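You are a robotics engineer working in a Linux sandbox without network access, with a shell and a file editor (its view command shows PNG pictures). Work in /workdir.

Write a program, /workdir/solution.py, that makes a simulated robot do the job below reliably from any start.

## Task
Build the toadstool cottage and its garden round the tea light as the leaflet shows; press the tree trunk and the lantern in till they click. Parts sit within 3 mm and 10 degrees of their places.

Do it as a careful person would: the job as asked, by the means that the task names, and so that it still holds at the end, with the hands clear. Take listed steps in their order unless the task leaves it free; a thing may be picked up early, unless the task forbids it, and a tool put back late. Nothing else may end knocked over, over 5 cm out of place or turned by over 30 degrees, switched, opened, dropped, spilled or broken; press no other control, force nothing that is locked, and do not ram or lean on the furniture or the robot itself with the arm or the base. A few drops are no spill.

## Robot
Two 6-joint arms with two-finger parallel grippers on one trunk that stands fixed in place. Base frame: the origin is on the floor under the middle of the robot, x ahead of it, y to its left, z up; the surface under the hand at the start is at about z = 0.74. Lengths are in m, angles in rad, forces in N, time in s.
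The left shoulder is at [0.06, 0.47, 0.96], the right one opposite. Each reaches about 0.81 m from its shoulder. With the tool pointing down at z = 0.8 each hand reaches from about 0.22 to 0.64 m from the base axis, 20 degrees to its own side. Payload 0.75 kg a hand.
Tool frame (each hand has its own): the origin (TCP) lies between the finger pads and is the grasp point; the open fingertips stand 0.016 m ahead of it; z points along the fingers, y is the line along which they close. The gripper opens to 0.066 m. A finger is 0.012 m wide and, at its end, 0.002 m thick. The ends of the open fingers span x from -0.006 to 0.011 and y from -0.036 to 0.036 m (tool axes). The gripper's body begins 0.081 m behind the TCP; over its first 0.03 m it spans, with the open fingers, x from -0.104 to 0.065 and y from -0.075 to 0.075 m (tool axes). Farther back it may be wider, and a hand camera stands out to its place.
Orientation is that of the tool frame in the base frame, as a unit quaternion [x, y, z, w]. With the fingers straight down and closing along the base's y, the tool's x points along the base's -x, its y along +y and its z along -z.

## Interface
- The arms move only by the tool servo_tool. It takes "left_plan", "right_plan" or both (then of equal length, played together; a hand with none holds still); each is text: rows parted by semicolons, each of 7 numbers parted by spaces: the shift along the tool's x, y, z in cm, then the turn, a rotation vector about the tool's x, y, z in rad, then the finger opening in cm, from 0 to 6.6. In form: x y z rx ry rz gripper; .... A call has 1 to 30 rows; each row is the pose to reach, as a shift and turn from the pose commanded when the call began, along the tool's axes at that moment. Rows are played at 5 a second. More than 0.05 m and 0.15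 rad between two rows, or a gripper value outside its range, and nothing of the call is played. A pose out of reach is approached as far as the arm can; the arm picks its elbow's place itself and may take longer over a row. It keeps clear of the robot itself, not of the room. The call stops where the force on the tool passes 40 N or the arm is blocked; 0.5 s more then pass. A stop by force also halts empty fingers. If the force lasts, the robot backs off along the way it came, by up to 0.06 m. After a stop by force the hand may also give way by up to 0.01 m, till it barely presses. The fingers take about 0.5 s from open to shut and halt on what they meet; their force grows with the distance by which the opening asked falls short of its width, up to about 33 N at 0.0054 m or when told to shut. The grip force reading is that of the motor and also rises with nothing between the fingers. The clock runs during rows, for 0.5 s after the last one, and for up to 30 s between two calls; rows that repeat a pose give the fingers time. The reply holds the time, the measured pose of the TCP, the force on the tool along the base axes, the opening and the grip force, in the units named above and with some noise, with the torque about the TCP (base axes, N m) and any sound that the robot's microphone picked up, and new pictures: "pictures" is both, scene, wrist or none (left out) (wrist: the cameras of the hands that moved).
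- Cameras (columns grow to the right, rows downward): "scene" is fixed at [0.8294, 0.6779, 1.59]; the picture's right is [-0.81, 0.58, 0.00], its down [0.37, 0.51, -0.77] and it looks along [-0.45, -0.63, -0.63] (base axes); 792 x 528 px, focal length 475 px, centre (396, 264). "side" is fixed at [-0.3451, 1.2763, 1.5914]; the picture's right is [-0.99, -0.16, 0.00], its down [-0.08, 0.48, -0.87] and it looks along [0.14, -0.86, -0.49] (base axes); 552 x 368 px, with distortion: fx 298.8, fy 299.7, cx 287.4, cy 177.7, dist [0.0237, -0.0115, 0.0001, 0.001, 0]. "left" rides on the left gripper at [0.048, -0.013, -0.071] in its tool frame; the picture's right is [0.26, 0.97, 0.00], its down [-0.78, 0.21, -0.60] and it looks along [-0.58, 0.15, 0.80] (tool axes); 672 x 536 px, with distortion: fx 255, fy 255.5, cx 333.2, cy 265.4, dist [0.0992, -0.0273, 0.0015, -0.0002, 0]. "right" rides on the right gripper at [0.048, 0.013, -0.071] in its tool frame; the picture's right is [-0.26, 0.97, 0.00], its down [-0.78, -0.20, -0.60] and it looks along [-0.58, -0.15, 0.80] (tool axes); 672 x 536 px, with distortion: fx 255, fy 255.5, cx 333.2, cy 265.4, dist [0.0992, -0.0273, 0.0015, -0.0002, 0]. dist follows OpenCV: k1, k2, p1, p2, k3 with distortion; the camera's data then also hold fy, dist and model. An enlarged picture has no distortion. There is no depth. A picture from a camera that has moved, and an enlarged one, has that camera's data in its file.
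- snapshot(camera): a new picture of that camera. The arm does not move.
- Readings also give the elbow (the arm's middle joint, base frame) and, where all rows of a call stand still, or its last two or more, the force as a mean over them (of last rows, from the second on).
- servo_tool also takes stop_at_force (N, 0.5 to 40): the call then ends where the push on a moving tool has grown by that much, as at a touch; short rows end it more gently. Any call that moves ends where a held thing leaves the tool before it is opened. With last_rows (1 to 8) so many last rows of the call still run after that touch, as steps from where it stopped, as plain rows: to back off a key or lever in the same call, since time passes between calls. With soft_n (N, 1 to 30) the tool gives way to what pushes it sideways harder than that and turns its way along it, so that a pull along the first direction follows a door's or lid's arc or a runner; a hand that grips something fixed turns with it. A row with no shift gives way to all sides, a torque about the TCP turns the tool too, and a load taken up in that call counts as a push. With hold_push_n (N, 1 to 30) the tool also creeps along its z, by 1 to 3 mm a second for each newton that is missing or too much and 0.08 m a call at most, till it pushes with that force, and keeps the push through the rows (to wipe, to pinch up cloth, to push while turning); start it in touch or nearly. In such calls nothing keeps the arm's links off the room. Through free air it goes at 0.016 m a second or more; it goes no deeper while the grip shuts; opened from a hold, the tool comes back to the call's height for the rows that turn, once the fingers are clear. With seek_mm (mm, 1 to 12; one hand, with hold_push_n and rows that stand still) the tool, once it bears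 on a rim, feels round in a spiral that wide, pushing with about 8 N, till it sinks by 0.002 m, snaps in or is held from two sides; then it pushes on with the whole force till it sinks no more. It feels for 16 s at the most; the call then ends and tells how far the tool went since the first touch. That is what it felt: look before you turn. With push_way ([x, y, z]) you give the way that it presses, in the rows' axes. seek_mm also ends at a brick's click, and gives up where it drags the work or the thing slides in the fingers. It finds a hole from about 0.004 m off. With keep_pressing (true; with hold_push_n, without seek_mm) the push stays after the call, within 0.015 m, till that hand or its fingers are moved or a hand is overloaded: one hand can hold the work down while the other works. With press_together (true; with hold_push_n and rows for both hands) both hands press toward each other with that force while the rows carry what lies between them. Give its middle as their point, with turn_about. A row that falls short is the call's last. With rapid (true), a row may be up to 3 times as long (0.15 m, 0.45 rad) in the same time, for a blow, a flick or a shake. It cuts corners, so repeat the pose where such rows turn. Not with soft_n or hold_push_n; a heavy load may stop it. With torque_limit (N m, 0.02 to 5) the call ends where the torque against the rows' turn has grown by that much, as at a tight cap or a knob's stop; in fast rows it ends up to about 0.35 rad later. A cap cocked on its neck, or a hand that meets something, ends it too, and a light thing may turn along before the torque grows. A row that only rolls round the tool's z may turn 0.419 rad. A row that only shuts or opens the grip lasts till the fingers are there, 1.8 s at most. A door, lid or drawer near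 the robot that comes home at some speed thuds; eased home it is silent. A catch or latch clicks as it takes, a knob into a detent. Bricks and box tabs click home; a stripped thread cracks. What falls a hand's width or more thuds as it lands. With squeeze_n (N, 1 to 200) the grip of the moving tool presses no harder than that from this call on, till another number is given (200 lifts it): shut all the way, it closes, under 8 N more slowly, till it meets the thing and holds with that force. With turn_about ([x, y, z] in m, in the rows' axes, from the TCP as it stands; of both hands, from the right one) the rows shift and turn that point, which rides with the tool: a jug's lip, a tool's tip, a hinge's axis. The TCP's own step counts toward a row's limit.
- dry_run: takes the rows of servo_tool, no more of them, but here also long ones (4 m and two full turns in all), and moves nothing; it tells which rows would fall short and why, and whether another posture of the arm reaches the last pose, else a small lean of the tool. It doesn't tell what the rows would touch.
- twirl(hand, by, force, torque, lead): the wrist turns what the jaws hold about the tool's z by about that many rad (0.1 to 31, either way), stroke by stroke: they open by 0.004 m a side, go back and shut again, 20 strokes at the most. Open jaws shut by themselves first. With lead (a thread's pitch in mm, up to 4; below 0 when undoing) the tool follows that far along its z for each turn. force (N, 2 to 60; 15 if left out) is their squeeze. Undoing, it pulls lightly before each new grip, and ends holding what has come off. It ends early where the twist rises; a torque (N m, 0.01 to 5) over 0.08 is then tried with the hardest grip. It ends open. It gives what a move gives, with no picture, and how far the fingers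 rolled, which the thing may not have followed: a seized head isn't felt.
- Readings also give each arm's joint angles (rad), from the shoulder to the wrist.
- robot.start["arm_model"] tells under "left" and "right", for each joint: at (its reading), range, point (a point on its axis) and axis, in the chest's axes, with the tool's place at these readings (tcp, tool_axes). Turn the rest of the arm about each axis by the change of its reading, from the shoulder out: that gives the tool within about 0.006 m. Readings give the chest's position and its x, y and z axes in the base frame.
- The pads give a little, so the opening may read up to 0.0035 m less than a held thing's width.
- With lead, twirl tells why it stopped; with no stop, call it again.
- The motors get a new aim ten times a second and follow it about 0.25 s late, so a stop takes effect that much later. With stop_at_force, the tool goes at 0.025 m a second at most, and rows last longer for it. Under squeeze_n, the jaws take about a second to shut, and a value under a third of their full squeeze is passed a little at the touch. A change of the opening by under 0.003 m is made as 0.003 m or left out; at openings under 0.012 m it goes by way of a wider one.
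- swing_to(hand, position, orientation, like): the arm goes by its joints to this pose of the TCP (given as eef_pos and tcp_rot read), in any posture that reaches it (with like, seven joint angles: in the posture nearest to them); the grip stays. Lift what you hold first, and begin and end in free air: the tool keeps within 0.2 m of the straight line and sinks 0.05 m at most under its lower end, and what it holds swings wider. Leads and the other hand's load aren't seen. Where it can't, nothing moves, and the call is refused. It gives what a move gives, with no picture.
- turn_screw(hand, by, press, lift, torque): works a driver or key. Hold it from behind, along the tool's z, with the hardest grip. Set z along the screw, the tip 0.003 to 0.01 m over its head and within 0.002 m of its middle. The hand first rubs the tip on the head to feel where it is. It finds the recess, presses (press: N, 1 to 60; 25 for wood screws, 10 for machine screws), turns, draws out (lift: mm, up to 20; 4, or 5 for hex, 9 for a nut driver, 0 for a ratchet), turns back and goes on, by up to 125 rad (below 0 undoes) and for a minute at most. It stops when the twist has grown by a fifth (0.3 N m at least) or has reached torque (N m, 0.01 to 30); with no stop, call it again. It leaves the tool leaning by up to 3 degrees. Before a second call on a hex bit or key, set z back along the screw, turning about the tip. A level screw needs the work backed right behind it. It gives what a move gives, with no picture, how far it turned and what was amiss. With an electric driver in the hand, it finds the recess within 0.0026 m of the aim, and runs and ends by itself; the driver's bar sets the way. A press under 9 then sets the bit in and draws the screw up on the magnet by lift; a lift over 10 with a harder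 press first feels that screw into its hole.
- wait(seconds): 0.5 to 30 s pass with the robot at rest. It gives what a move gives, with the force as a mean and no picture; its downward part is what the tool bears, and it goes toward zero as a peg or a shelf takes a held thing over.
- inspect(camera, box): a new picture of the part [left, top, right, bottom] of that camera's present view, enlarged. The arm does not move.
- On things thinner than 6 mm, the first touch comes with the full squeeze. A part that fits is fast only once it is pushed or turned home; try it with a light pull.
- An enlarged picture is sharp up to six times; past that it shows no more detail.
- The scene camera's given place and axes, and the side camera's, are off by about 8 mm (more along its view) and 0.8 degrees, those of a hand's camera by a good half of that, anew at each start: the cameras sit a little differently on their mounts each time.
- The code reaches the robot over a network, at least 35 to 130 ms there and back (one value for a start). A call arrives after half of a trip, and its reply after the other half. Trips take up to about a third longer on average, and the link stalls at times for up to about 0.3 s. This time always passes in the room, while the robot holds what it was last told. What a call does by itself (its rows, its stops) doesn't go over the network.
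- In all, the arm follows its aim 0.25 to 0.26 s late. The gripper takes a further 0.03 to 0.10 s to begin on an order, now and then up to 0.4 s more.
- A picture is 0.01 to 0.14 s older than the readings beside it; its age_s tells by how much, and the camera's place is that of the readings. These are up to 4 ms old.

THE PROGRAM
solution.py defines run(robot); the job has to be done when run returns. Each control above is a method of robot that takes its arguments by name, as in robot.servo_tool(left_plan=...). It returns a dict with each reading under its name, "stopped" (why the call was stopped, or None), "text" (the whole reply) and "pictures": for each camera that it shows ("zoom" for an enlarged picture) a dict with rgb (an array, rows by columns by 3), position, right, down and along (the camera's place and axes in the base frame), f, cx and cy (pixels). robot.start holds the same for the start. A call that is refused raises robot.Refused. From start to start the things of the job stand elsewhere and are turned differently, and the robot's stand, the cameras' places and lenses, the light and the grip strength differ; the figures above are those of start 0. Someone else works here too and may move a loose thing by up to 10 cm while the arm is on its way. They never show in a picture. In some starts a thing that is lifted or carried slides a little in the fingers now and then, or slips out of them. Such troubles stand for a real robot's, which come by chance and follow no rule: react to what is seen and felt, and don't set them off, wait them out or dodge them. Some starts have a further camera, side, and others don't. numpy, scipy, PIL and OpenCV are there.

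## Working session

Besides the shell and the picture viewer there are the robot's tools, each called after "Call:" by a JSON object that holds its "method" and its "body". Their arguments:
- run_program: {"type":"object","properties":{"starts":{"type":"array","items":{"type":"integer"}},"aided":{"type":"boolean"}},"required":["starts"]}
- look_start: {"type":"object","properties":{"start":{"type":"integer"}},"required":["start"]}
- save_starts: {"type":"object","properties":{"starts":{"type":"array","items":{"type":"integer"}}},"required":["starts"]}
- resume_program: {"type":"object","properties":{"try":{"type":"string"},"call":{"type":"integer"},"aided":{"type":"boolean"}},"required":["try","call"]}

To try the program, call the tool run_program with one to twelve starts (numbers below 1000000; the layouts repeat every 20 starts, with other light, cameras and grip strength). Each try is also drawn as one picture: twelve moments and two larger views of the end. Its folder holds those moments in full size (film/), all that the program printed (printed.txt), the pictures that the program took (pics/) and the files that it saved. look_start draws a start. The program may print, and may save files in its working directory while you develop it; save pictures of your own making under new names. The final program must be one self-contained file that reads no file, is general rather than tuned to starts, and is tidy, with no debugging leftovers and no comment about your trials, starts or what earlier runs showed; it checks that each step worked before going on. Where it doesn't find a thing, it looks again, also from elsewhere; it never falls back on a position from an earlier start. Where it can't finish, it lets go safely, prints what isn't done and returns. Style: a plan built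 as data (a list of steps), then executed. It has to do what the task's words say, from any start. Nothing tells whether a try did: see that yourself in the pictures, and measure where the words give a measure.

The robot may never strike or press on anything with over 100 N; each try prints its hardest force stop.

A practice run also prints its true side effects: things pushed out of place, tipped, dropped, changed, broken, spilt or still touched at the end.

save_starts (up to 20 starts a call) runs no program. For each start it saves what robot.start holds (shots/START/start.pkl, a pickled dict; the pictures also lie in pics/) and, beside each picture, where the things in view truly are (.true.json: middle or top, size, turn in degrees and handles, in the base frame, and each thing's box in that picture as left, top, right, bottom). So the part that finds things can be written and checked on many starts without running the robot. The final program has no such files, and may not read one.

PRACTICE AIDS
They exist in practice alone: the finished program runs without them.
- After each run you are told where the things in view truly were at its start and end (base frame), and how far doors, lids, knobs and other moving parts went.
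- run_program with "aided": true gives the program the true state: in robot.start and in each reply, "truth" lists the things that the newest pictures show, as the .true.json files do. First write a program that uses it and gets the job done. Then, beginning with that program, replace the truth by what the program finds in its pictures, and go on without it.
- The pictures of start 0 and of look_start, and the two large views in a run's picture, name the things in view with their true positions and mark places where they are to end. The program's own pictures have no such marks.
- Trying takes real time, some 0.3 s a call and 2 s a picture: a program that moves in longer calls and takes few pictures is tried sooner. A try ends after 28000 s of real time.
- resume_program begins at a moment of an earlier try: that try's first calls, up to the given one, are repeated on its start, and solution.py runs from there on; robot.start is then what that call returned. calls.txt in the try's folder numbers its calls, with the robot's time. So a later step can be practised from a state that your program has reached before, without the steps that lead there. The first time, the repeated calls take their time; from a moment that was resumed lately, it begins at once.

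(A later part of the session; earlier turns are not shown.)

```bash
cd /workdir && cat src/d_parts.py src/g_hand.py
```

```text
# ---------------------------------------------------------------- the kit, in millimetres from the middle of each foot

LAWN_TOP = 20.0
PLINTH = np.array([12.0, 24.0])
TREE_HOLE, LANTERN_HOLE = (20.0, -54.0), (-26.0, -62.0)
FENCE_PLACES = [((-34.0, 62.0), -28 * DEG), ((-42.0, -18.0), 0.0)]
SPOT_LEAN = 24 * DEG


def ring_of(piece, count):
    return [piece.moved(rot_z(2 * np.pi * k / count)) for k in range(count)]


def hole(radius, x, y, z):
    return disc("hole", radius).moved(p=(x, y, z))


def base_shape():
    fence_holes = [np.r_[place, 0] + rot_z(yaw) @ [0, y, 0] for place, yaw in FENCE_PLACES for y in (-14, 14)]
    stones = [(-27, 24, 0.0), (-38, 22, 0.31), (-49, 25, -0.16)]
    return Shape([lathe("brown", [(61, 0, 0), (61, 8.6, 1)], 35, 64), lathe("lawn", [(58, 8, 0), (58, LAWN_TOP, 3.9)], 35, 64),
                  block("stone", (*(PLINTH - 20.3), 17), (*(PLINTH + 20.3), 26), 2)]
                 + [hole(2.32, x, y, 19.2) for x, y, _ in fence_holes]
                 + [hole(2.82, *place, 19.2) for place in (TREE_HOLE, LANTERN_HOLE)]
                 + [mark("stone", circle(24) * (4.1, 6.8)).moved(rot_z(yaw), (x, y, 20.4)) for x, y, yaw in stones])


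def light_shape():
    return Shape([lathe("white", [(15, 0, 0.3), (15, 16.4, 0.7)]),
                  lathe("flame", [(2.14, 16.4, 0), (3.9, 22, 0), (2.85, 26.6, 0), (0.68, 31.1, 0)], count=16)])


def wall_shape():
    """The door's slot faces -x, the windows' slots face along y."""
    def side(slot, sill):
        return [block("cream", (21, -28.1, 0), (28.1, 28.1, sill), 1.5),
                block("cream", (21, slot, 0), (28.1, 28.1, 50), 1.5), block("cream", (21, -slot, 0), (28.1, -28.1, 50), 1.5)]
    sides = [side(0, 50)[:1], side(10, 22), side(11.1, 6.4), side(10, 22)]
    return Shape([piece.moved(rot_z(k * 90 * DEG)) for k, pieces in enumerate(sides) for piece in pieces])


def panel(colour, half_width, core, height):
    """Two faces, square to x, with a groove between them for the wall."""
    face = block(colour, (4.05, -half_width, 0), (7, half_width, height), 1.1)
    return ring_of(face, 2) + [block(colour, (-4.5, -core, 0), (4.5, core, height), 0.4)]


def on_face(piece, y, z):
    return piece.moved(rot_y(90 * DEG) @ rot_z(90 * DEG), (7.3, y, z))


def door_shape():
    return Shape(panel("brown", 14, 10.4, 35.5) + [on_face(disc("yellow", 4.3), 0, 27.4), on_face(disc("yellow", 2.4), 9, 14.7)])


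def roof_shape():
    profile = [(45.4, 0), (46.1, 2.5), (45.45, 7), (43, 13), (38.1, 19), (31.5, 24), (23.4, 28), (7, 31)]
    return Shape([lathe("red", [(r, z, 0) for r, z in profile], count=56), lathe("brown", [(7.5, 30, 0), (7.5, 50, 0.8)], count=24)]
                 + ring_of(disc("hole", 2.4).moved(rot_y(SPOT_LEAN), (26.5, 0, 25.6)), 4))


def peg(colour, radius, length):
    return lathe(colour, [(radius - 0.9, 0, 0), (radius, 1.3, 0), (radius, length, 0)], count=16)


def spot_shape():
    return Shape([peg("wood", 1.96, 12), lathe("white", [(8.3, 11.75, 1.76), (8.3, 20.1, 2.98)], count=32)])


def trunk_shape():
    return Shape([peg("wood", 2.5, 11.5), lathe("brown", [(7.7, 11, 0.5), (6.7, 30.9, 0.5)], count=24),
                  lathe("wood", [(2, 30, 0), (2, 71.5, 0), (1.06, 72.8, 0)], count=16)])


def tier_shape(colour, skirt, cone, lobe, bore):
    """skirt: radius and height of the solid foot; lobe: how far the nine lobes reach, their radius and height."""
    reach, radius, height = lobe
    lobes = ring_of(lathe(colour, [(radius, 0, 1), (radius, height, 2.5)], count=16).moved(p=(reach - radius, 0, 0)), 9)
    pieces = [lathe(colour, [(skirt[0], 0, 1), (*skirt, 2)], count=27), lathe(colour, [(r, z, 0) for r, z in cone], count=27)]
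    return Shape(pieces + lobes + ([hole(2.6, 0, 0, cone[-1][1] - 0.4)] if bore else []))


def fence_shape():
    """It runs along y."""
    posts = [block("white", (-3.57, y - 4.36, 9.3), (3.57, y + 4.36, 36.2), 2.7) for y in (-14, 0, 14)]
    rails = [block("white", (-2, -19.95, z - 2.24), (2, 19.95, z + 2.24), 1) for z in (17.3, 27.4)]
    return Shape(posts + rails + [peg("wood", 1.96, 10).moved(p=(0, y, 0)) for y in (-14, 14)])


def lantern_shape():
    return Shape([peg("wood", 2.5, 11.5), lathe("iron", [(6.07, 11.15, 0.5), (6.07, 16.3, 1.5)], count=24),
                  lathe("iron", [(3.2, 16, 0), (3.2, 38.5, 0)], count=16),
                  lathe("yellow", [(6.36, 38.1, 0.5), (6.97, 51.4, 0)], count=24),
                  lathe("iron", [(8.6, 51.4, 0.3), (2.6, 57.2, 0)], count=24)])


@dataclass
class Kind:
    shape: Shape
    paint: str              # by which it is looked for
    count: int
    turns: int              # how often it repeats itself round its z axis
    rests: list             # those of its own directions that may point down when it lies about
    grips: list = ()        # the point between the fingertips, the axis they close along, its width, a cost
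    mistakes: list = ()     # turns about its z axis, in degrees, after which it looks much the same

    @property
    def layovers(self):
        """The ways in which it may be put down: things on pegs lie, the others stand."""
        return [rest for rest in self.rests if rest[0]][-1:] if "wood" in self.shape.colours else [FOOT]

    @cached_property
    def painted(self):
        return Shape([piece for piece in self.shape.pieces if piece.colour == self.paint])


ROUND = 36
FOOT, HEAD, FACE, BACK, EDGE, OTHER_EDGE = (0, 0, -1), (0, 0, 1), (1, 0, 0), (-1, 0, 0), (0, 1, 0), (0, -1, 0)


def across(*levels, period=10):
    """Grips across the axis of a round thing, each given by its height and the width there."""
    return [((0, 0, z), rot_z(a * DEG)[:, 1], width, 0.0) for z, width in levels for a in range(0, period, 10)]


def panel_grips(height, aside, width):
    return ([((0, y, height - 4), FACE, 14, abs(y) * 0.03) for y in (-aside, 0, aside)]
            + [((0, 0, z), EDGE, width, 1.5) for z in (height - 4, height / 2)])


WALL_GRIPS = ([((0, 0, 14), EDGE, 56.2, 0.0)]
              + [((x, 0, z), EDGE, 56.2, 0.3) for x in (-18, 18) for z in (24, 42)]
              + [((0, y, z), FACE, 56.2, 0.3) for y in (-19, 19) for z in (24, 42)] + [((24.55, 0, 44), FACE, 7.1, 1.0)])
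FENCE_GRIPS = ([((0, y, 31.5), FACE, 7.1, abs(y) * 0.02) for y in (-14, 0, 14)]
               + [((x, 0, 28), EDGE, 39.9, 0.5 + abs(x) * 0.2) for x in (-2.5, 0, 2.5)])

KINDS = {
    "base": Kind(base_shape(), "lawn", 1, 1, [FOOT], mistakes=(180,)),
    "roof": Kind(roof_shape(), "red", 1, 4, [FOOT], across((45, 15), period=90)),
    "rack": Kind(Shape([block("rack", (-16, -93.2, 0), (16, 93.2, 14), 1)]), "rack", 2, 2, [FOOT]),
    "block": Kind(Shape([block("rack", (-17, -17.5, 0), (17, 17.5, 14), 1)]), "rack", 1, 4, [FOOT]),
    "wall": Kind(wall_shape(), "cream", 1, 1, [FOOT, FACE, BACK, EDGE, OTHER_EDGE], WALL_GRIPS, (90, 180, 270)),
    "tea light": Kind(light_shape(), "flame", 1, ROUND, [FOOT, FACE], across((13, 30), (9, 30))),
    "large tier": Kind(tier_shape("dark green", (22, 8.3), [(20.4, 7), (12, 14.5), (4, 15.7)], (23.4, 8.5, 8.6), True),
                       "dark green", 1, 9, [FOOT, (0.4, 0, 1)], across((6.5, 46), period=40)),
    "medium tier": Kind(tier_shape("green", (17.1, 8.2), [(15.9, 7), (7.8, 13.6), (3.8, 15)], (18.3, 5.8, 8.6), True),
                        "green", 1, 9, [FOOT, (0.5, 0, 1)], across((6.5, 36), period=40)),
    "small tier": Kind(tier_shape("light green", (12.1, 7.8), [(11.2, 7), (3.35, 23.3), (2, 24.3)], (13.3, 3.6, 8.6), False),
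                       "light green", 1, 9, [FOOT, (1, 0, 0.55)], across((6.5, 26.5), period=40)),
    "window": Kind(Shape(panel("blue", 13, 9.4, 20.5)), "blue", 2, 2, [FOOT, FACE, EDGE], panel_grips(20.5, 6, 26)),
    "door": Kind(door_shape(), "brown", 1, 1, [FOOT, BACK, FACE, EDGE, OTHER_EDGE], panel_grips(35.5, 7, 28), (180,)),
    "lantern": Kind(lantern_shape(), "yellow", 1, ROUND, [(1, 0, -0.063), FOOT], across((16, 12.1), (24, 6.4), (46, 13.6), (53, 17))),
    "trunk": Kind(trunk_shape(), "brown", 1, ROUND, [FOOT, FACE], across((28, 13.8), (22, 14.4))),
    "fence": Kind(fence_shape(), "white", 2, 2, [FOOT, FACE], FENCE_GRIPS),
    "spot": Kind(spot_shape(), "white", 4, ROUND, [FOOT, HEAD, FACE, (1, 0, -0.55)], across((17, 16.6))),
}


# ---------------------------------------------------------------- the hand, in millimetres along the tool's axes

def slabs(*levels):
    """A convex piece through rectangles (z, least x, most x, least y, most y)."""
    return solid("dark", [(x, y, z) for z, x0, x1, y0, y1 in levels for x in (x0, x1) for y in (y0, y1)])


KNUCKLE = (-30, -19.3, 17.6, 4.67, 22.1)
FINGER = Shape([slabs((16.3, -1.75, 8.3, 0, 1.4), KNUCKLE), slabs(KNUCKLE, (-50, -31, 28, 5, 29), (-81, -22, 22, 0, 30))])
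PALM = Shape([slabs((-81, -22, 22, -75, 75), (-111, -22, 22, -75, 75)), slabs((-81, -104, -60, -24, 24), (-130, -104, 0, -24, 24)),
              slabs((-67, 52, 58, -26, 26), (-81, 36, 66, -26, 26), (-111, 0, 60, -26, 26)),
              slabs((-100, -32, 32, -38, 38), (-235, -32, 32, -38, 38))])
PAD = np.array([3.3, 0.0, 14.3]) * MM       # the point between the fingertips that grips
WIDE_OPEN = 66 * MM


def fingers(T, opening):
    shut = 1 - opening / WIDE_OPEN
    place = pose(p=(0, opening / 2, shut * (1.44 - 2.8 * shut) * MM))
    return [Body(FINGER, T @ place), Body(FINGER, T @ np.diag([1.0, -1.0, 1.0, 1.0]) @ place)]


def hand(T, opening):
    return [*fingers(T, opening), Body(PALM, T)]
```

```bash
cd /workdir && cat src/h_arm.py
```

```text
# ---------------------------------------------------------------- an arm and its camera

SHOULDER_HEIGHT, MAT_HEIGHT = 0.96, 0.749           # above the floor; the mat's only roughly
ROW_SHIFT, ROW_TURN, MOST_ROWS = 0.04, 0.13, 30
REST = np.array([0.0, -0.3, 1.85, 0.0, 1.4, 0.0])
FOREARM_SHAPE = Shape([lathe("dark", [(38, -30, 0), (38, 300, 0)], count=8)])


class Mishap(Exception):
    """Something has not gone as planned."""


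def sag(angles):
    """How far the joints would hang below their aims without friction."""
    return np.array([0, 0.041, 0.027, 0.15, 0.07, 0]) * levers(angles)


def friction(angles):
    """How far a moving joint trails its aim."""
    return np.array([0.0024, 0, 0.007, 0.0028, 0.0035, 0.0035]) + np.array([0, 0.028, 0, 0, 0, 0]) * levers(angles)


def leaning(azimuth, tilt, roll=0.0):
    """The tool's axes when it points down, leaning toward the azimuth, with its camera behind at no roll."""
    return spin(2, azimuth) @ spin(1, -np.asarray(tilt)) @ np.diag([-1.0, 1.0, -1.0]) @ spin(2, roll)


def eased(path, pace=1.0):
    """Rows of angles along a polygon of angles, speeding up and slowing down gently."""
    path = np.array(path)
    fine = np.vstack([np.linspace(a, b, 12)[1:] for a, b in zip(path, path[1:])])
    fine = np.vstack([path[0], fine])
    steps = differences(forward(fine[1:]), forward(fine[:-1]))
    length = np.r_[0, np.cumsum(np.maximum(norm(steps[:, :3]) / ROW_TURN, norm(steps[:, 3:]) / ROW_SHIFT) / pace + 1e-9)]
    count = int(np.ceil(length[-1])) + 2
    speeds = np.minimum(np.minimum(np.arange(1, count + 1), np.arange(count, 0, -1)), 3)
    while length[-1] * speeds.max() / speeds.sum() > 1:
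        speeds = np.insert(speeds, len(speeds) // 2, speeds.max())
    stations = np.cumsum(speeds) / speeds.sum() * length[-1]
    return np.array([np.interp(stations, length, column) for column in fine.T]).T


class Arm:
    def __init__(self, robot, side):
        self.robot, self.side = robot, side
        self.sign = 1 if side == "right" else -1
        self.socket = np.array([0.06, -0.47 * self.sign, SHOULDER_HEIGHT])      # the shoulder as the robot itself reckons
        self.held, self.grip = None, np.eye(4)                      # the thing in the hand and its pose in the tool's frame
        self.read(robot.start)
        self.aim, self.aim_known, self.span = self.angles.copy(), False, WIDE_OPEN
        self.pull = np.zeros(6)                                     # how far the aims lead the joints against friction
        mount = inverse(shifted(forward(self.angles), self.socket)) @ given_pose(robot.start["pictures"][side])
        self.calibration = Calibration(self.socket - MAT_HEIGHT * UP, mount)
        self.mat_colours = []

    def read(self, reply):
        turned = Rotation.from_quat(reply[self.side + "_tcp_rot"]).as_matrix()
        self.angles = backward(pose(turned, reply[self.side + "_eef_pos"] - self.socket))
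        self.opening = reply[self.side + "_opening"]
        self.force = np.array(reply[self.side + "_ft_force"])
        self.reply = reply
        if self.held:
            self.held.T = self.tool @ self.grip

    @property
    def tool(self):
        return self.calibration.tool(self.angles)

    def bodies(self, angles=None, opening=None):
        """The fingers, the palm and the forearm at these readings."""
        angles = self.angles if angles is None else angles
        _, axes, points = chain(angles)
        forearm = self.calibration.shoulder @ pose(shortest_turn(UP, axes[3]), points[2])
        return [*hand(self.calibration.tool(angles), self.opening if opening is None else opening), Body(FOREARM_SHAPE, forearm)]

    def swing(self, aim):
        """Goes by the joints to an aim that is given outright, after which the arm's aim is known again."""
        T, a = shifted(forward(aim), self.socket), aim
        self.read(self.robot.swing_to(hand=self.side, position=T[:3, 3].tolist(),
                                      orientation=Rotation.from_matrix(T[:3, :3]).as_quat().tolist(),
                                      like=[self.sign * a[0], a[1], 0.0, a[2], self.sign * a[3], a[4], self.sign * a[5]]))
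        self.aim, self.aim_known = np.array(aim), not self.reply["stopped"]

    def play(self, aims, span=None, **options):
        """Plays rows of aims, with the fingers asked to this span."""
        self.span = self.span if span is None else span
        aims = np.array(aims)
        if np.isnan(aims).any():
            raise Mishap("a pose is out of reach")
        for first in range(0, len(aims), MOST_ROWS):
            part, last = aims[first:first + MOST_ROWS], first + MOST_ROWS >= len(aims)
            steps = differences(inverse(forward(self.aim)) @ forward(part), np.eye(4))
            rows = np.c_[steps[:, 3:] * 100, steps[:, :3], np.full(len(part), self.span * 100)]
            plan = "; ".join(" ".join(f"{v:.5f}" for v in row) for row in rows)
            self.read(self.robot.servo_tool(**{self.side + "_plan": plan}, **options if last else {}))
            for aim, limit in zip(part, friction(part)):
                self.aim, self.pull = aim, np.clip(self.pull + aim - self.aim, -limit, limit)
            if self.reply["stopped"]:
                self.aim, self.aim_known = self.angles.copy(), False
                raise Mishap(f"the {self.side} arm was stopped: {self.reply['stopped']}")

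    def glide(self, shifts, point):
        """Aims that shift a point which rides with the tool, while the commanded turn stays as it is."""
        local, lag = apply(inverse(self.tool), point), self.aim - self.angles
        T = np.tile(forward(self.aim), (len(shifts), 1, 1))
        for _ in range(3):
            tools = self.calibration.tool(backward(T) - lag)
            T[:, :3, 3] += (point + shifts - tools[:, :3, :3] @ local - tools[:, :3, 3]) @ self.calibration.shoulder[:3, :3]
        return backward(T)

    def heading(self, angles, shift):
        """How the joints turn from these readings when the tool is shifted."""
        tool = self.calibration.tool(angles)
        return self.calibration.angles(shifted(tool, shift)) - self.calibration.angles(tool)

    def aim_for(self, angles, axis):
        """The aim that brings the arm to these readings when it comes down the axis."""
        return angles - sag(angles) + friction(angles) * np.sign(self.heading(angles, -MM * axis))

    def approach(self, aim, axis):
        """Rows that come down the axis to an aim from beyond the joints' friction, which then holds them back alike each time."""
        back = 20 * self.heading(aim, MM * axis)
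        back = np.sign(back) * np.maximum(np.abs(back), 2 * friction(aim) + (0.007, 0.016, 0.012, 0, 0, 0))
        wrists = chain(np.array([aim, aim + back]))[2][:, -1]
        shares = [1, 1, 1, 0.75, 0.52, 0.35, 0.22, 0.12, 0.05, 0, 0, 0]
        return backward(np.array([shifted(forward(aim), (wrists[1] - wrists[0]) * share) for share in shares]))

    def correct(self, step, point, axis):
        """Comes down the axis anew, turned about the point and shifted by the step."""
        if step[:3].any():
            goal = pose(turn(step[:3]), point + step[3:]) @ shifted(self.tool, -point)
            aim = self.aim + self.calibration.angles(goal) - self.calibration.angles(self.tool)
        else:
            aim = self.glide(step[None, 3:], point)[0]
        self.play(self.approach(aim, axis), pictures="wrist")

    def slide(self, shift, point, pace=2 * MM, **options):
        """Goes straight by the shift; gives the part of it that the point has fallen short by."""
        before, count = inverse(self.tool), int(norm(shift) / pace) + 1
        shares = np.minimum(np.arange(1, count + 3) / count, 1)
        aims = self.glide(np.outer(shares, shift), point)
        take_up = np.clip((aims[-1] - self.aim) / 0.003, -1, 1) * friction(self.aim) - self.pull
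        self.play(aims + take_up * (abs(take_up[1]) > 0.008), **options)
        return point + shift - apply(self.tool @ before, point)

    def look(self):
        """A picture from the hand, located by the grid as far as that shows."""
        if self.side not in self.reply["pictures"] or self.reply is self.robot.start:
            self.play([self.aim], pictures="wrist")
        picture = self.reply["pictures"].pop(self.side)
        expected, covariance = self.calibration.expect(self.angles)
        view = self.view = View(picture, expected)
        view.angles, view.opening, view.sighting = self.angles, self.opening, None
        doubt = np.sqrt(np.diag(covariance))
        found = fit_grid(view, (3 * doubt[:3].max() + 0.01, 3 * doubt[5] + 2 * MM))
        if found:
            view.sighting = Sighting(self.angles, *found[:2])
            self.calibration.learn(view.sighting)
            self.mat_colours.append(found[2])
        return self.locate(view)

    def foresee(self, tool):
        """The view, without a picture of its own, that the camera would have with the tool at this pose."""
        view = View(self.robot.start["pictures"][self.side], tool @ self.calibration.mount)
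        view.screens = fingers(tool, self.opening)
        return view

    def locate(self, view):
        """Gives the view the pose that the grid and the calibration agree on."""
        view.T, covariance = self.calibration.expect(view.angles)
        if view.sighting and view.sighting.placed:
            information, miss = view.sighting.information, difference(view.sighting.T, view.T)
            view.T = nudged(view.T, np.linalg.solve(np.linalg.inv(covariance) + information, information @ miss))
        if self.mat_colours:
            view.balance = MAT_COLOUR / np.median(self.mat_colours[:20], axis=0)
        view.tool = view.T @ inverse(self.calibration.mount)
        view.screens = fingers(view.tool, view.opening)
        return view

    def enlarge(self, points, border=1.25):
        """An enlarged picture round these points, from where the last picture was taken."""
        view = self.view
        pixels = view.project(np.reshape(points, (-1, 3)))
        middle, extent = (pixels.min(0) + pixels.max(0)) / 2, np.ptp(pixels, axis=0) * border
        size = view.size * np.clip((extent / view.size).max(), 1 / 6, 1)
        corner = np.clip(middle - size / 2, 0, view.size - size)
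        box = np.r_[corner, corner + size].round().astype(int).tolist()
        picture = self.robot.inspect(camera=self.side, box=box)["pictures"]["zoom"]
        close = View(picture, view.T @ inverse(view.given) @ given_pose(picture))
        close.balance, close.screens = view.balance, view.screens
        return close
```

```bash
cd /workdir && cat src/k_crew.py src/l_work.py
```

```text
# ---------------------------------------------------------------- two arms that move about and look

# For the left arm, mirrored for the right: x, y, and the tool's azimuth, tilt and roll in degrees.
SURVEY = [(0.3, 0.2, 60, 10, 60), (0.45, 0.25, 90, 25, 30), (0.55, 0.25, 30, 10, -60), (0.35, 0.35, -30, 10, -60),
          (0.3, 0.1, -60, 10, -30), (0.5, 0.05, -30, 40, 0), (0.55, 0.25, 0, 10, 60), (0.55, 0.35, -60, 10, 0),
          (0.5, 0.1, -120, 25, 0), (0.5, 0.15, -120, 10, 0), (0.4, 0.35, -120, 10, -60), (0.45, 0.4, -60, 40, 0)]
SURVEY_HEIGHT = 0.16
BASE_AREA = np.array([[0.33, -0.27], [0.72, 0.22]])
STOREY = 25 * MM            # the steps in which a way is raised till it is free
ARM_MARGIN = 35 * MM        # the room that one arm leaves the other


def column(aim, height):
    """Aims that lead straight up, or as nearly so as the arm can, till the tool is at this height."""
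    aims = [aim]
    while len(aims) < 14 and forward(aims[-1])[2, 3] + SHOULDER_HEIGHT - MAT_HEIGHT < height:
        T = forward(aims[-1])
        higher = backward(shifted(T, STOREY * UP))
        straight = np.isfinite(strain(higher)) and np.abs(higher - aims[-1]).max() < 0.3
        aims.append(higher if straight else aims[-1] - np.eye(6)[1] * STOREY / norm(T[:2, 3]))
    return aims


@cache
def outlooks():
    """Axes of the tool, each with a vector from its camera to a point that it sees well."""
    grid = np.meshgrid(np.arange(-180, 180, 20), (5, 20, 35, 50, 65), np.arange(-90, 91, 30), (-8, -35, -52), (0.12, 0.16, 0.21, 0.28))
    *angles, sight, distance = (values.ravel() for values in grid)
    R = leaning(*np.multiply(angles, DEG))
    return R, (R @ spin(1, sight * DEG))[..., 2] * distance[:, None]


def promise(view, body, others):
    """The information on a body's pose that an enlarged picture from this view would give."""
    outline = visible_outline(view, body, others, 1.5)
    if outline is None:
        return np.zeros((6, 6))
    points, outward, _ = outline
    J = np.c_[np.cross(points - body.T[:3, 3], outward), outward]
    return 0.05 * J.T @ J / (0.2 * MM) ** 2


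def doubt_of(information):
    """How far the foot of a thing may be off, with some regard to its lean."""
    covariance = np.linalg.inv(information + certainty(5 * DEG, 3 * MM))
    return np.sqrt(np.diag(covariance) @ [0.015 ** 2, 0.015 ** 2, 0.003 ** 2, 1, 1, 1])


class Crew:
    def __init__(self, robot):
        self.arms = [Arm(robot, side) for side in ("left", "right")]
        self.world, self.surveys = World(), 0
        self.random = np.random.default_rng(0)

    def other(self, arm):
        return self.arms[arm is self.arms[0]]

    def is_free(self, arm, angles, margin, avoid=()):
        """Whether the arm and its load have this much room at these readings."""
        bodies = arm.bodies(angles, max(arm.span, arm.opening))
        tool = bodies[2].T
        bodies += [Body(arm.held.shape, tool @ arm.grip)] if arm.held else []
        return (min(apply(body.T, body.shape.points)[:, 2].min() for body in bodies) >= margin
                and room(bodies, self.world.around(tool[:3, 3], 0.25, [arm.held]), margin) >= margin
                and room(bodies, [*self.other(arm).bodies(), *avoid], ARM_MARGIN) >= ARM_MARGIN)

    def way(self, arm, goal):
        """Rows from the arm's aim to another that rise over whatever stands between, or None."""
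        for height in np.arange(0.05, 0.33, STOREY):
            up, down = column(arm.aim, height), column(goal, height)[::-1]
            if all(self.is_free(arm, aim + sag(aim), 22 * MM) for aim in [up[-1], *eased([up[-1], down[0]])[::-1]]):
                return np.vstack([eased(leg) for leg in (up, [up[-1], down[0]], down) if len(leg) > 1])
        return None

    def follow(self, arm, aims, **options):
        """Finds a way to the first of these aims and plays them."""
        rows = self.way(arm, aims[0])
        if rows is None:
            raise Mishap(f"there is no free way for the {arm.side} arm")
        arm.play([*rows, *aims[1:]], **options)

    def travel(self, arm, tool, axis=UP, **options):
        """Brings the tool to about this pose, coming down the axis."""
        self.follow(arm, arm.approach(arm.aim_for(arm.calibration.angles(tool), axis), axis)[1:], **options)

    def park(self, arm):
        if np.abs(arm.aim - REST).max() > 0.1 and (arm.aim_known or self.surveys):
            self.follow(arm, [REST])
        if not arm.aim_known:
            arm.swing(REST)

    def look(self, arm, points):
        """A wide picture and an enlarged one round these points."""
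        view = arm.look()
        view.screens = view.screens + self.other(arm).bodies()
        close = arm.enlarge(points)
        view.tints = close.tints = TINTS
        return [view, close]

    def watch(self, arm, body, first, avoid=()):
        """Takes the arm to where its camera adds most to what the first view tells of the body."""
        point, mount = apply(body.T, body.shape.centre * (1, 1, 0.5)), arm.calibration.mount
        others = self.world.screens(point, [body]) + self.other(arm).bodies()
        R, sights = outlooks()
        tools = np.tile(np.eye(4), (len(R), 1, 1))
        tools[:, :3, :3], tools[:, :3, 3] = R, point - sights - R @ mount[:3, 3]
        angles = arm.calibration.angles(tools)
        effort = 0.1 * strain(angles) + norm(sights) / 0.3
        rank = effort + (unit(sights) @ unit(point - first.eye)) ** 2 + self.random.random(len(R)) * 0.5
        chosen = np.nonzero(np.isfinite(rank) & (tools[:, 2, 3] > 0.03) & (point[2] - sights[:, 2] > 0.07))[0]
        chosen = chosen[~np.any([other.hides(point, point - sights[chosen]) for other in others], axis=0)]
        known, options = promise(first, body, others), []
        for i in chosen[np.argsort(rank[chosen])][:600]:
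            if self.is_free(arm, angles[i], 23 * MM, avoid):
                doubt = doubt_of(known + promise(arm.foresee(tools[i]), body, others))
                options.append((np.log(doubt) + 0.6 * effort[i], i))
                if len(options) == 40:
                    break
        for _, i in sorted(options):
            aim = angles[i] - sag(angles[i])
            rows = self.way(arm, aim)
            if rows is not None:
                return arm.play([*rows, aim, aim, aim], span=WIDE_OPEN, pictures="wrist")
        raise Mishap(f"the {arm.side} arm has no place to look from")

    def measure(self, thing, views, doubt, reaches=(4, 2, 1, 0.6)):
        """Fits a thing to the views, starting from where it should be, and moves it there."""
        others, prior = self.world.screens(thing.centre, [thing]), certainty(*doubt)
        best = fit_body(thing.shape, thing.T, views, prior, reaches, others)
        if best.score < CONFIRMED:
            middle = pose(p=thing.shape.centre)
            for step in self.random.normal(size=(14, 6)) * np.repeat(doubt, 3) * 1.5:
                start = nudged(thing.T @ middle, step) @ inverse(middle)
                best = max(best, fit_body(thing.shape, start, views, prior, (5, 3, 2, 1, 0.6), others), key=score)
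        if best.score < DOUBTFUL:
            raise Mishap(f"the {thing.name} is not where it was expected")
        self.world.move(thing, best.T)
        return best

    def tour(self, arm):
        """Pictures from all over the arm's side of the mat; every later tour takes them from somewhat different places."""
        views = []
        for entry in SURVEY:
            x, y, azimuth, tilt, roll = entry + self.random.uniform(-1, 1, 5) * (0.03, 0.04, 25, 5, 20) * (self.surveys > 0)
            R = leaning(-arm.sign * azimuth * DEG, tilt * DEG, -arm.sign * roll * DEG)
            aims = [backward(pose(R, np.array([x, -arm.sign * y, MAT_HEIGHT + SURVEY_HEIGHT + rise]) - arm.socket)) for rise in (0, 0.03, 0.06)]
            for aim in aims:
                rows = self.way(arm, aim) if np.isfinite(aim).all() and self.is_free(arm, aim + sag(aim), 22 * MM) else None
                if rows is not None:
                    arm.play([*rows, aim, aim], span=WIDE_OPEN, pictures="wrist")
                    views.append(arm.look())
                    break
        self.park(arm)
        return [arm.locate(view) for view in views]

    def agree_on_origin(self, tours):
        """Makes both arms count the grid's cells from one origin, by where each of them sees the base."""
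        worlds = World(), World()
        for world, views in zip(worlds, tours):
            world.find("base", 1, Volume(views, BASE_AREA, 0.025), views)
            if not world.things:
                raise Mishap("the base has not been found")
        apart = worlds[0].things[0].T[:3, 3] - worlds[1].things[0].T[:3, 3]
        self.arms[1].calibration.shift(np.round(apart / CELL) * CELL * (1, 1, 0))
        for view in tours[1]:
            self.arms[1].locate(view)

    def survey(self):
        """Looks over the whole mat, and brings the world up to date."""
        tours = [self.tour(arm) for arm in self.arms]
        self.surveys += 1
        if not self.world.things:
            self.agree_on_origin(tours)
        views = tours[0] + tours[1]
        volume = Volume(views, WORKSPACE)
        if not self.world.things:
            mat = volume.mat()
            self.world = World(mat, volume.leaflets(mat[1, 0] + 0.01))
        self.world.update(volume, views)


# ---------------------------------------------------------------- taking and placing

SQUEEZE = 20
FREE_HOST, FREE_PART = (1.5 * DEG, 1.5 * MM), (6 * DEG, 2.5 * MM)      # how far each may be from where it is expected


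def corners(*bodies):
    return np.vstack([apply(body.T, body.shape.points) for body in bodies])


def nearest_turn(kind, goal, T):
    """Of the poses that look like the goal, the one that is nearest to T."""
    M = goal[:3, :3].T @ T[:3, :3]
    yaw, period = np.arctan2(M[1, 0] - M[0, 1], M[0, 0] + M[1, 1]), 2 * np.pi / kind.turns
    return goal @ pose(rot_z(yaw if kind.turns == ROUND else np.round(yaw / period) * period))


def sideways(shift, axis):
    return shift - axis * (shift @ axis)


def damped(step):
    """A correction that takes small misses for what they mostly are: the motors' chance."""
    return np.r_[step[:3], step[3:] - np.clip(0.35 * step[3:], -0.3 * MM, 0.3 * MM)]


class Builder(Crew):
    def pick(self, arm, thing, hold):
        grasp = inverse(thing.T) @ hold.tool
        tips = corners(*fingers(hold.tool, hold.opening))[:, 2].min()
        rise = UP * (corners(thing)[:, 2].max() - tips + 6 * MM)
        self.park(self.other(arm))
        self.watch(arm, thing, arm.foresee(shifted(hold.tool, rise)))
        views = self.look(arm, corners(thing))
        self.measure(thing, views, (3 * DEG, 1.5 * MM))
        self.travel(arm, shifted(thing.T @ grasp, rise + 2 * MM * UP), span=hold.opening, pictures="wrist")
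        views += self.look(arm, corners(thing))
        self.measure(thing, views, FREE_PART)
        goal = thing.T @ grasp @ pose(p=PAD)
        for attempt in range(6):
            pad = arm.view.tool @ pose(p=PAD)
            step = difference(shifted(goal, rise), pad)
            step[:3] *= norm(step[:3]) > 1.5 * DEG and attempt < 3
            if not step[:3].any() and norm(step[3:5]) < (0.6 + 0.1 * attempt) * MM:
                break
            arm.correct(damped(step), pad[:3, 3], UP)
            arm.look()
        arm.slide(goal[:3, 3] - pad[:3, 3], pad[:3, 3], 4 * MM, pictures="wrist")
        views += self.look(arm, corners(thing))
        self.measure(thing, views[-2:], (1 * DEG, 0.5 * MM))
        arm.held, arm.grip = thing, inverse(arm.view.tool) @ thing.T
        arm.play([arm.aim] * 3, span=0, squeeze_n=SQUEEZE)
        if not -4.5 * MM < arm.opening - hold.width < 3 * MM:
            raise Mishap(f"the fingers have not closed on the {thing.name}")
        arm.slide(UP * 35 * MM, thing.centre, 4 * MM, pictures="wrist")
        self.check_grip(arm, self.look(arm, corners(thing)), (3 * DEG, 1 * MM))

    def check_grip(self, arm, views, doubt):
        arm.held.T = arm.view.tool @ arm.grip
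        self.measure(arm.held, views, doubt)
        arm.grip = inverse(arm.view.tool) @ arm.held.T

    def hold_for(self, arm, poses):
        """How the hand can bring what it holds to one of these poses."""
        grasps = Grasps(arm.held.shape, [(inverse(arm.grip), arm.opening + 2 * MM, 0.0)])
        grasps.fitting[0] = True
        leg = best_leg([Station(self.world, arm, arm.held, grasps, poses)])
        if not leg.holds:
            raise Mishap(f"the {arm.held.name} can't be put there as it is held")
        return leg.holds[0]

    def let_go(self, arm, hold):
        thing, arm.held = arm.held, None
        arm.play([arm.aim] * 3, span=hold.opening)
        arm.slide(hold.pose.axis * 25 * MM, thing.centre, 4 * MM, pictures="wrist")

    def put_down(self, arm, poses):
        thing, hold = arm.held, self.hold_for(arm, poses)
        self.travel(arm, shifted(hold.tool, 12 * MM * UP), pictures="wrist")
        self.check_grip(arm, self.look(arm, corners(thing)), (3 * DEG, 1 * MM))
        arm.slide(-UP * (corners(thing)[:, 2].min() + 1.5 * MM), thing.centre)
        thing.T = shifted(thing.T, -UP * corners(thing)[:, 2].min())
        self.let_go(arm, hold)
        self.measure(thing, self.look(arm, corners(thing)), FREE_PART)

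    def observe(self, arm, thing, goal):
        """Pictures from both hands of a thing and its seat."""
        points = corners(thing, Body(thing.shape, goal))
        return self.look(arm, points) + self.look(self.other(arm), points)

    def insert(self, arm, step, poses):
        thing, host, hold = arm.held, self.world.named(step.host)[0], self.hold_for(arm, poses)
        seat, axis = inverse(host.T) @ hold.pose.T, hold.pose.axis
        hover = shifted(hold.tool, axis * (hold.pose.run + 7 * MM))
        self.travel(arm, hover, axis)
        swept = [body for rise in (0, hold.pose.run + 30 * MM) for body in hand(shifted(hold.tool, axis * rise), hold.opening)]
        self.watch(self.other(arm), thing, arm.foresee(arm.tool), swept)
        for attempt in range(9):
            views = self.observe(arm, thing, host.T @ seat)
            self.measure(host, views, FREE_HOST)
            self.check_grip(arm, views, FREE_PART)
            goal = nearest_turn(thing.kind, host.T @ seat, thing.T)
            miss = difference(shifted(goal, axis * (step.depth + 3 * MM)), thing.T)
            miss[:3] *= norm(miss[:3]) > (1.0 + 0.3 * attempt) * DEG
            if not miss[:3].any() and norm(sideways(miss[3:], axis)) < (0.4 + 0.05 * attempt) * MM:
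                break
            arm.correct(damped(miss), thing.T[:3, 3], axis)
        else:
            raise Mishap(f"the {thing.name} can't be lined up with its seat")
        self.seat_part(arm, step, hold, host, seat)

    def seat_part(self, arm, step, hold, host, seat):
        thing, axis, goal = arm.held, hold.pose.axis, host.T @ seat
        height = (thing.T[:3, 3] - goal[:3, 3]) @ axis
        for level in sorted({max(step.depth - 4 * MM, hold.pose.drop - 2 * MM), hold.pose.drop - 2 * MM})[::-1]:
            arm.slide(axis * (level - height), thing.T[:3, 3], pictures="wrist")
            height = level
            self.check_grip(arm, self.observe(arm, thing, goal), FREE_PART)
        if step.click:
            arm.play([arm.aim] * 20, hold_push_n=28, push_way=(arm.tool[:3, :3].T @ -axis).tolist(), squeeze_n=200)
        self.let_go(arm, hold)
        thing.T = shifted(thing.T, -axis * hold.pose.drop)
        views = self.observe(arm, thing, goal)
        self.measure(host, views, FREE_HOST)
        self.measure(thing, views, FREE_PART)
        thing.host = host

    def build(self, step):
        while True:
            host = self.world.named(step.host)[0]
            parts = self.world.named(step.part)
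            thing = max((part for part in parts if not part.host), key=lambda part: abs(part.centre[1]), default=None)
            if thing is None:
                raise Mishap(f"no {step.part} has been found")
            seats = [host.T @ T for T in step.seats]
            seats = [T for T in seats if all(norm(part.T[:3, 3] - T[:3, 3]) > 8 * MM for part in parts if part.host)]
            poses = seat_poses(step, seats)
            route, _ = best_route(self.world, self.arms, thing, poses)
            if not route:
                raise Mishap(f"there is no way to take the {thing.name} to its place")
            leg = route[0]
            self.pick(leg.arm, thing, leg.holds[0])
            if len(route) == 1:
                return self.insert(leg.arm, step, poses)
            self.put_down(leg.arm, [leg.holds[1].pose])

    def recover(self):
        """Gets both hands empty and clear."""
        for arm in self.arms:
            if arm.held:
                raise RuntimeError("held")
        for arm in sorted(self.arms, key=lambda arm: -arm.tool[2, 3]):
            self.park(arm)

    def work(self, plan):
        for step in plan:
            for attempt in range(4):
                try:
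                    if attempt or not self.world.things:
                        self.recover()
                        self.survey()
                    self.build(step)
                    break
                except Mishap as mishap:
                    print(f"{step.part}: {mishap}")
            else:
                return


def run(robot):
    Builder(robot).work(PLAN)
```

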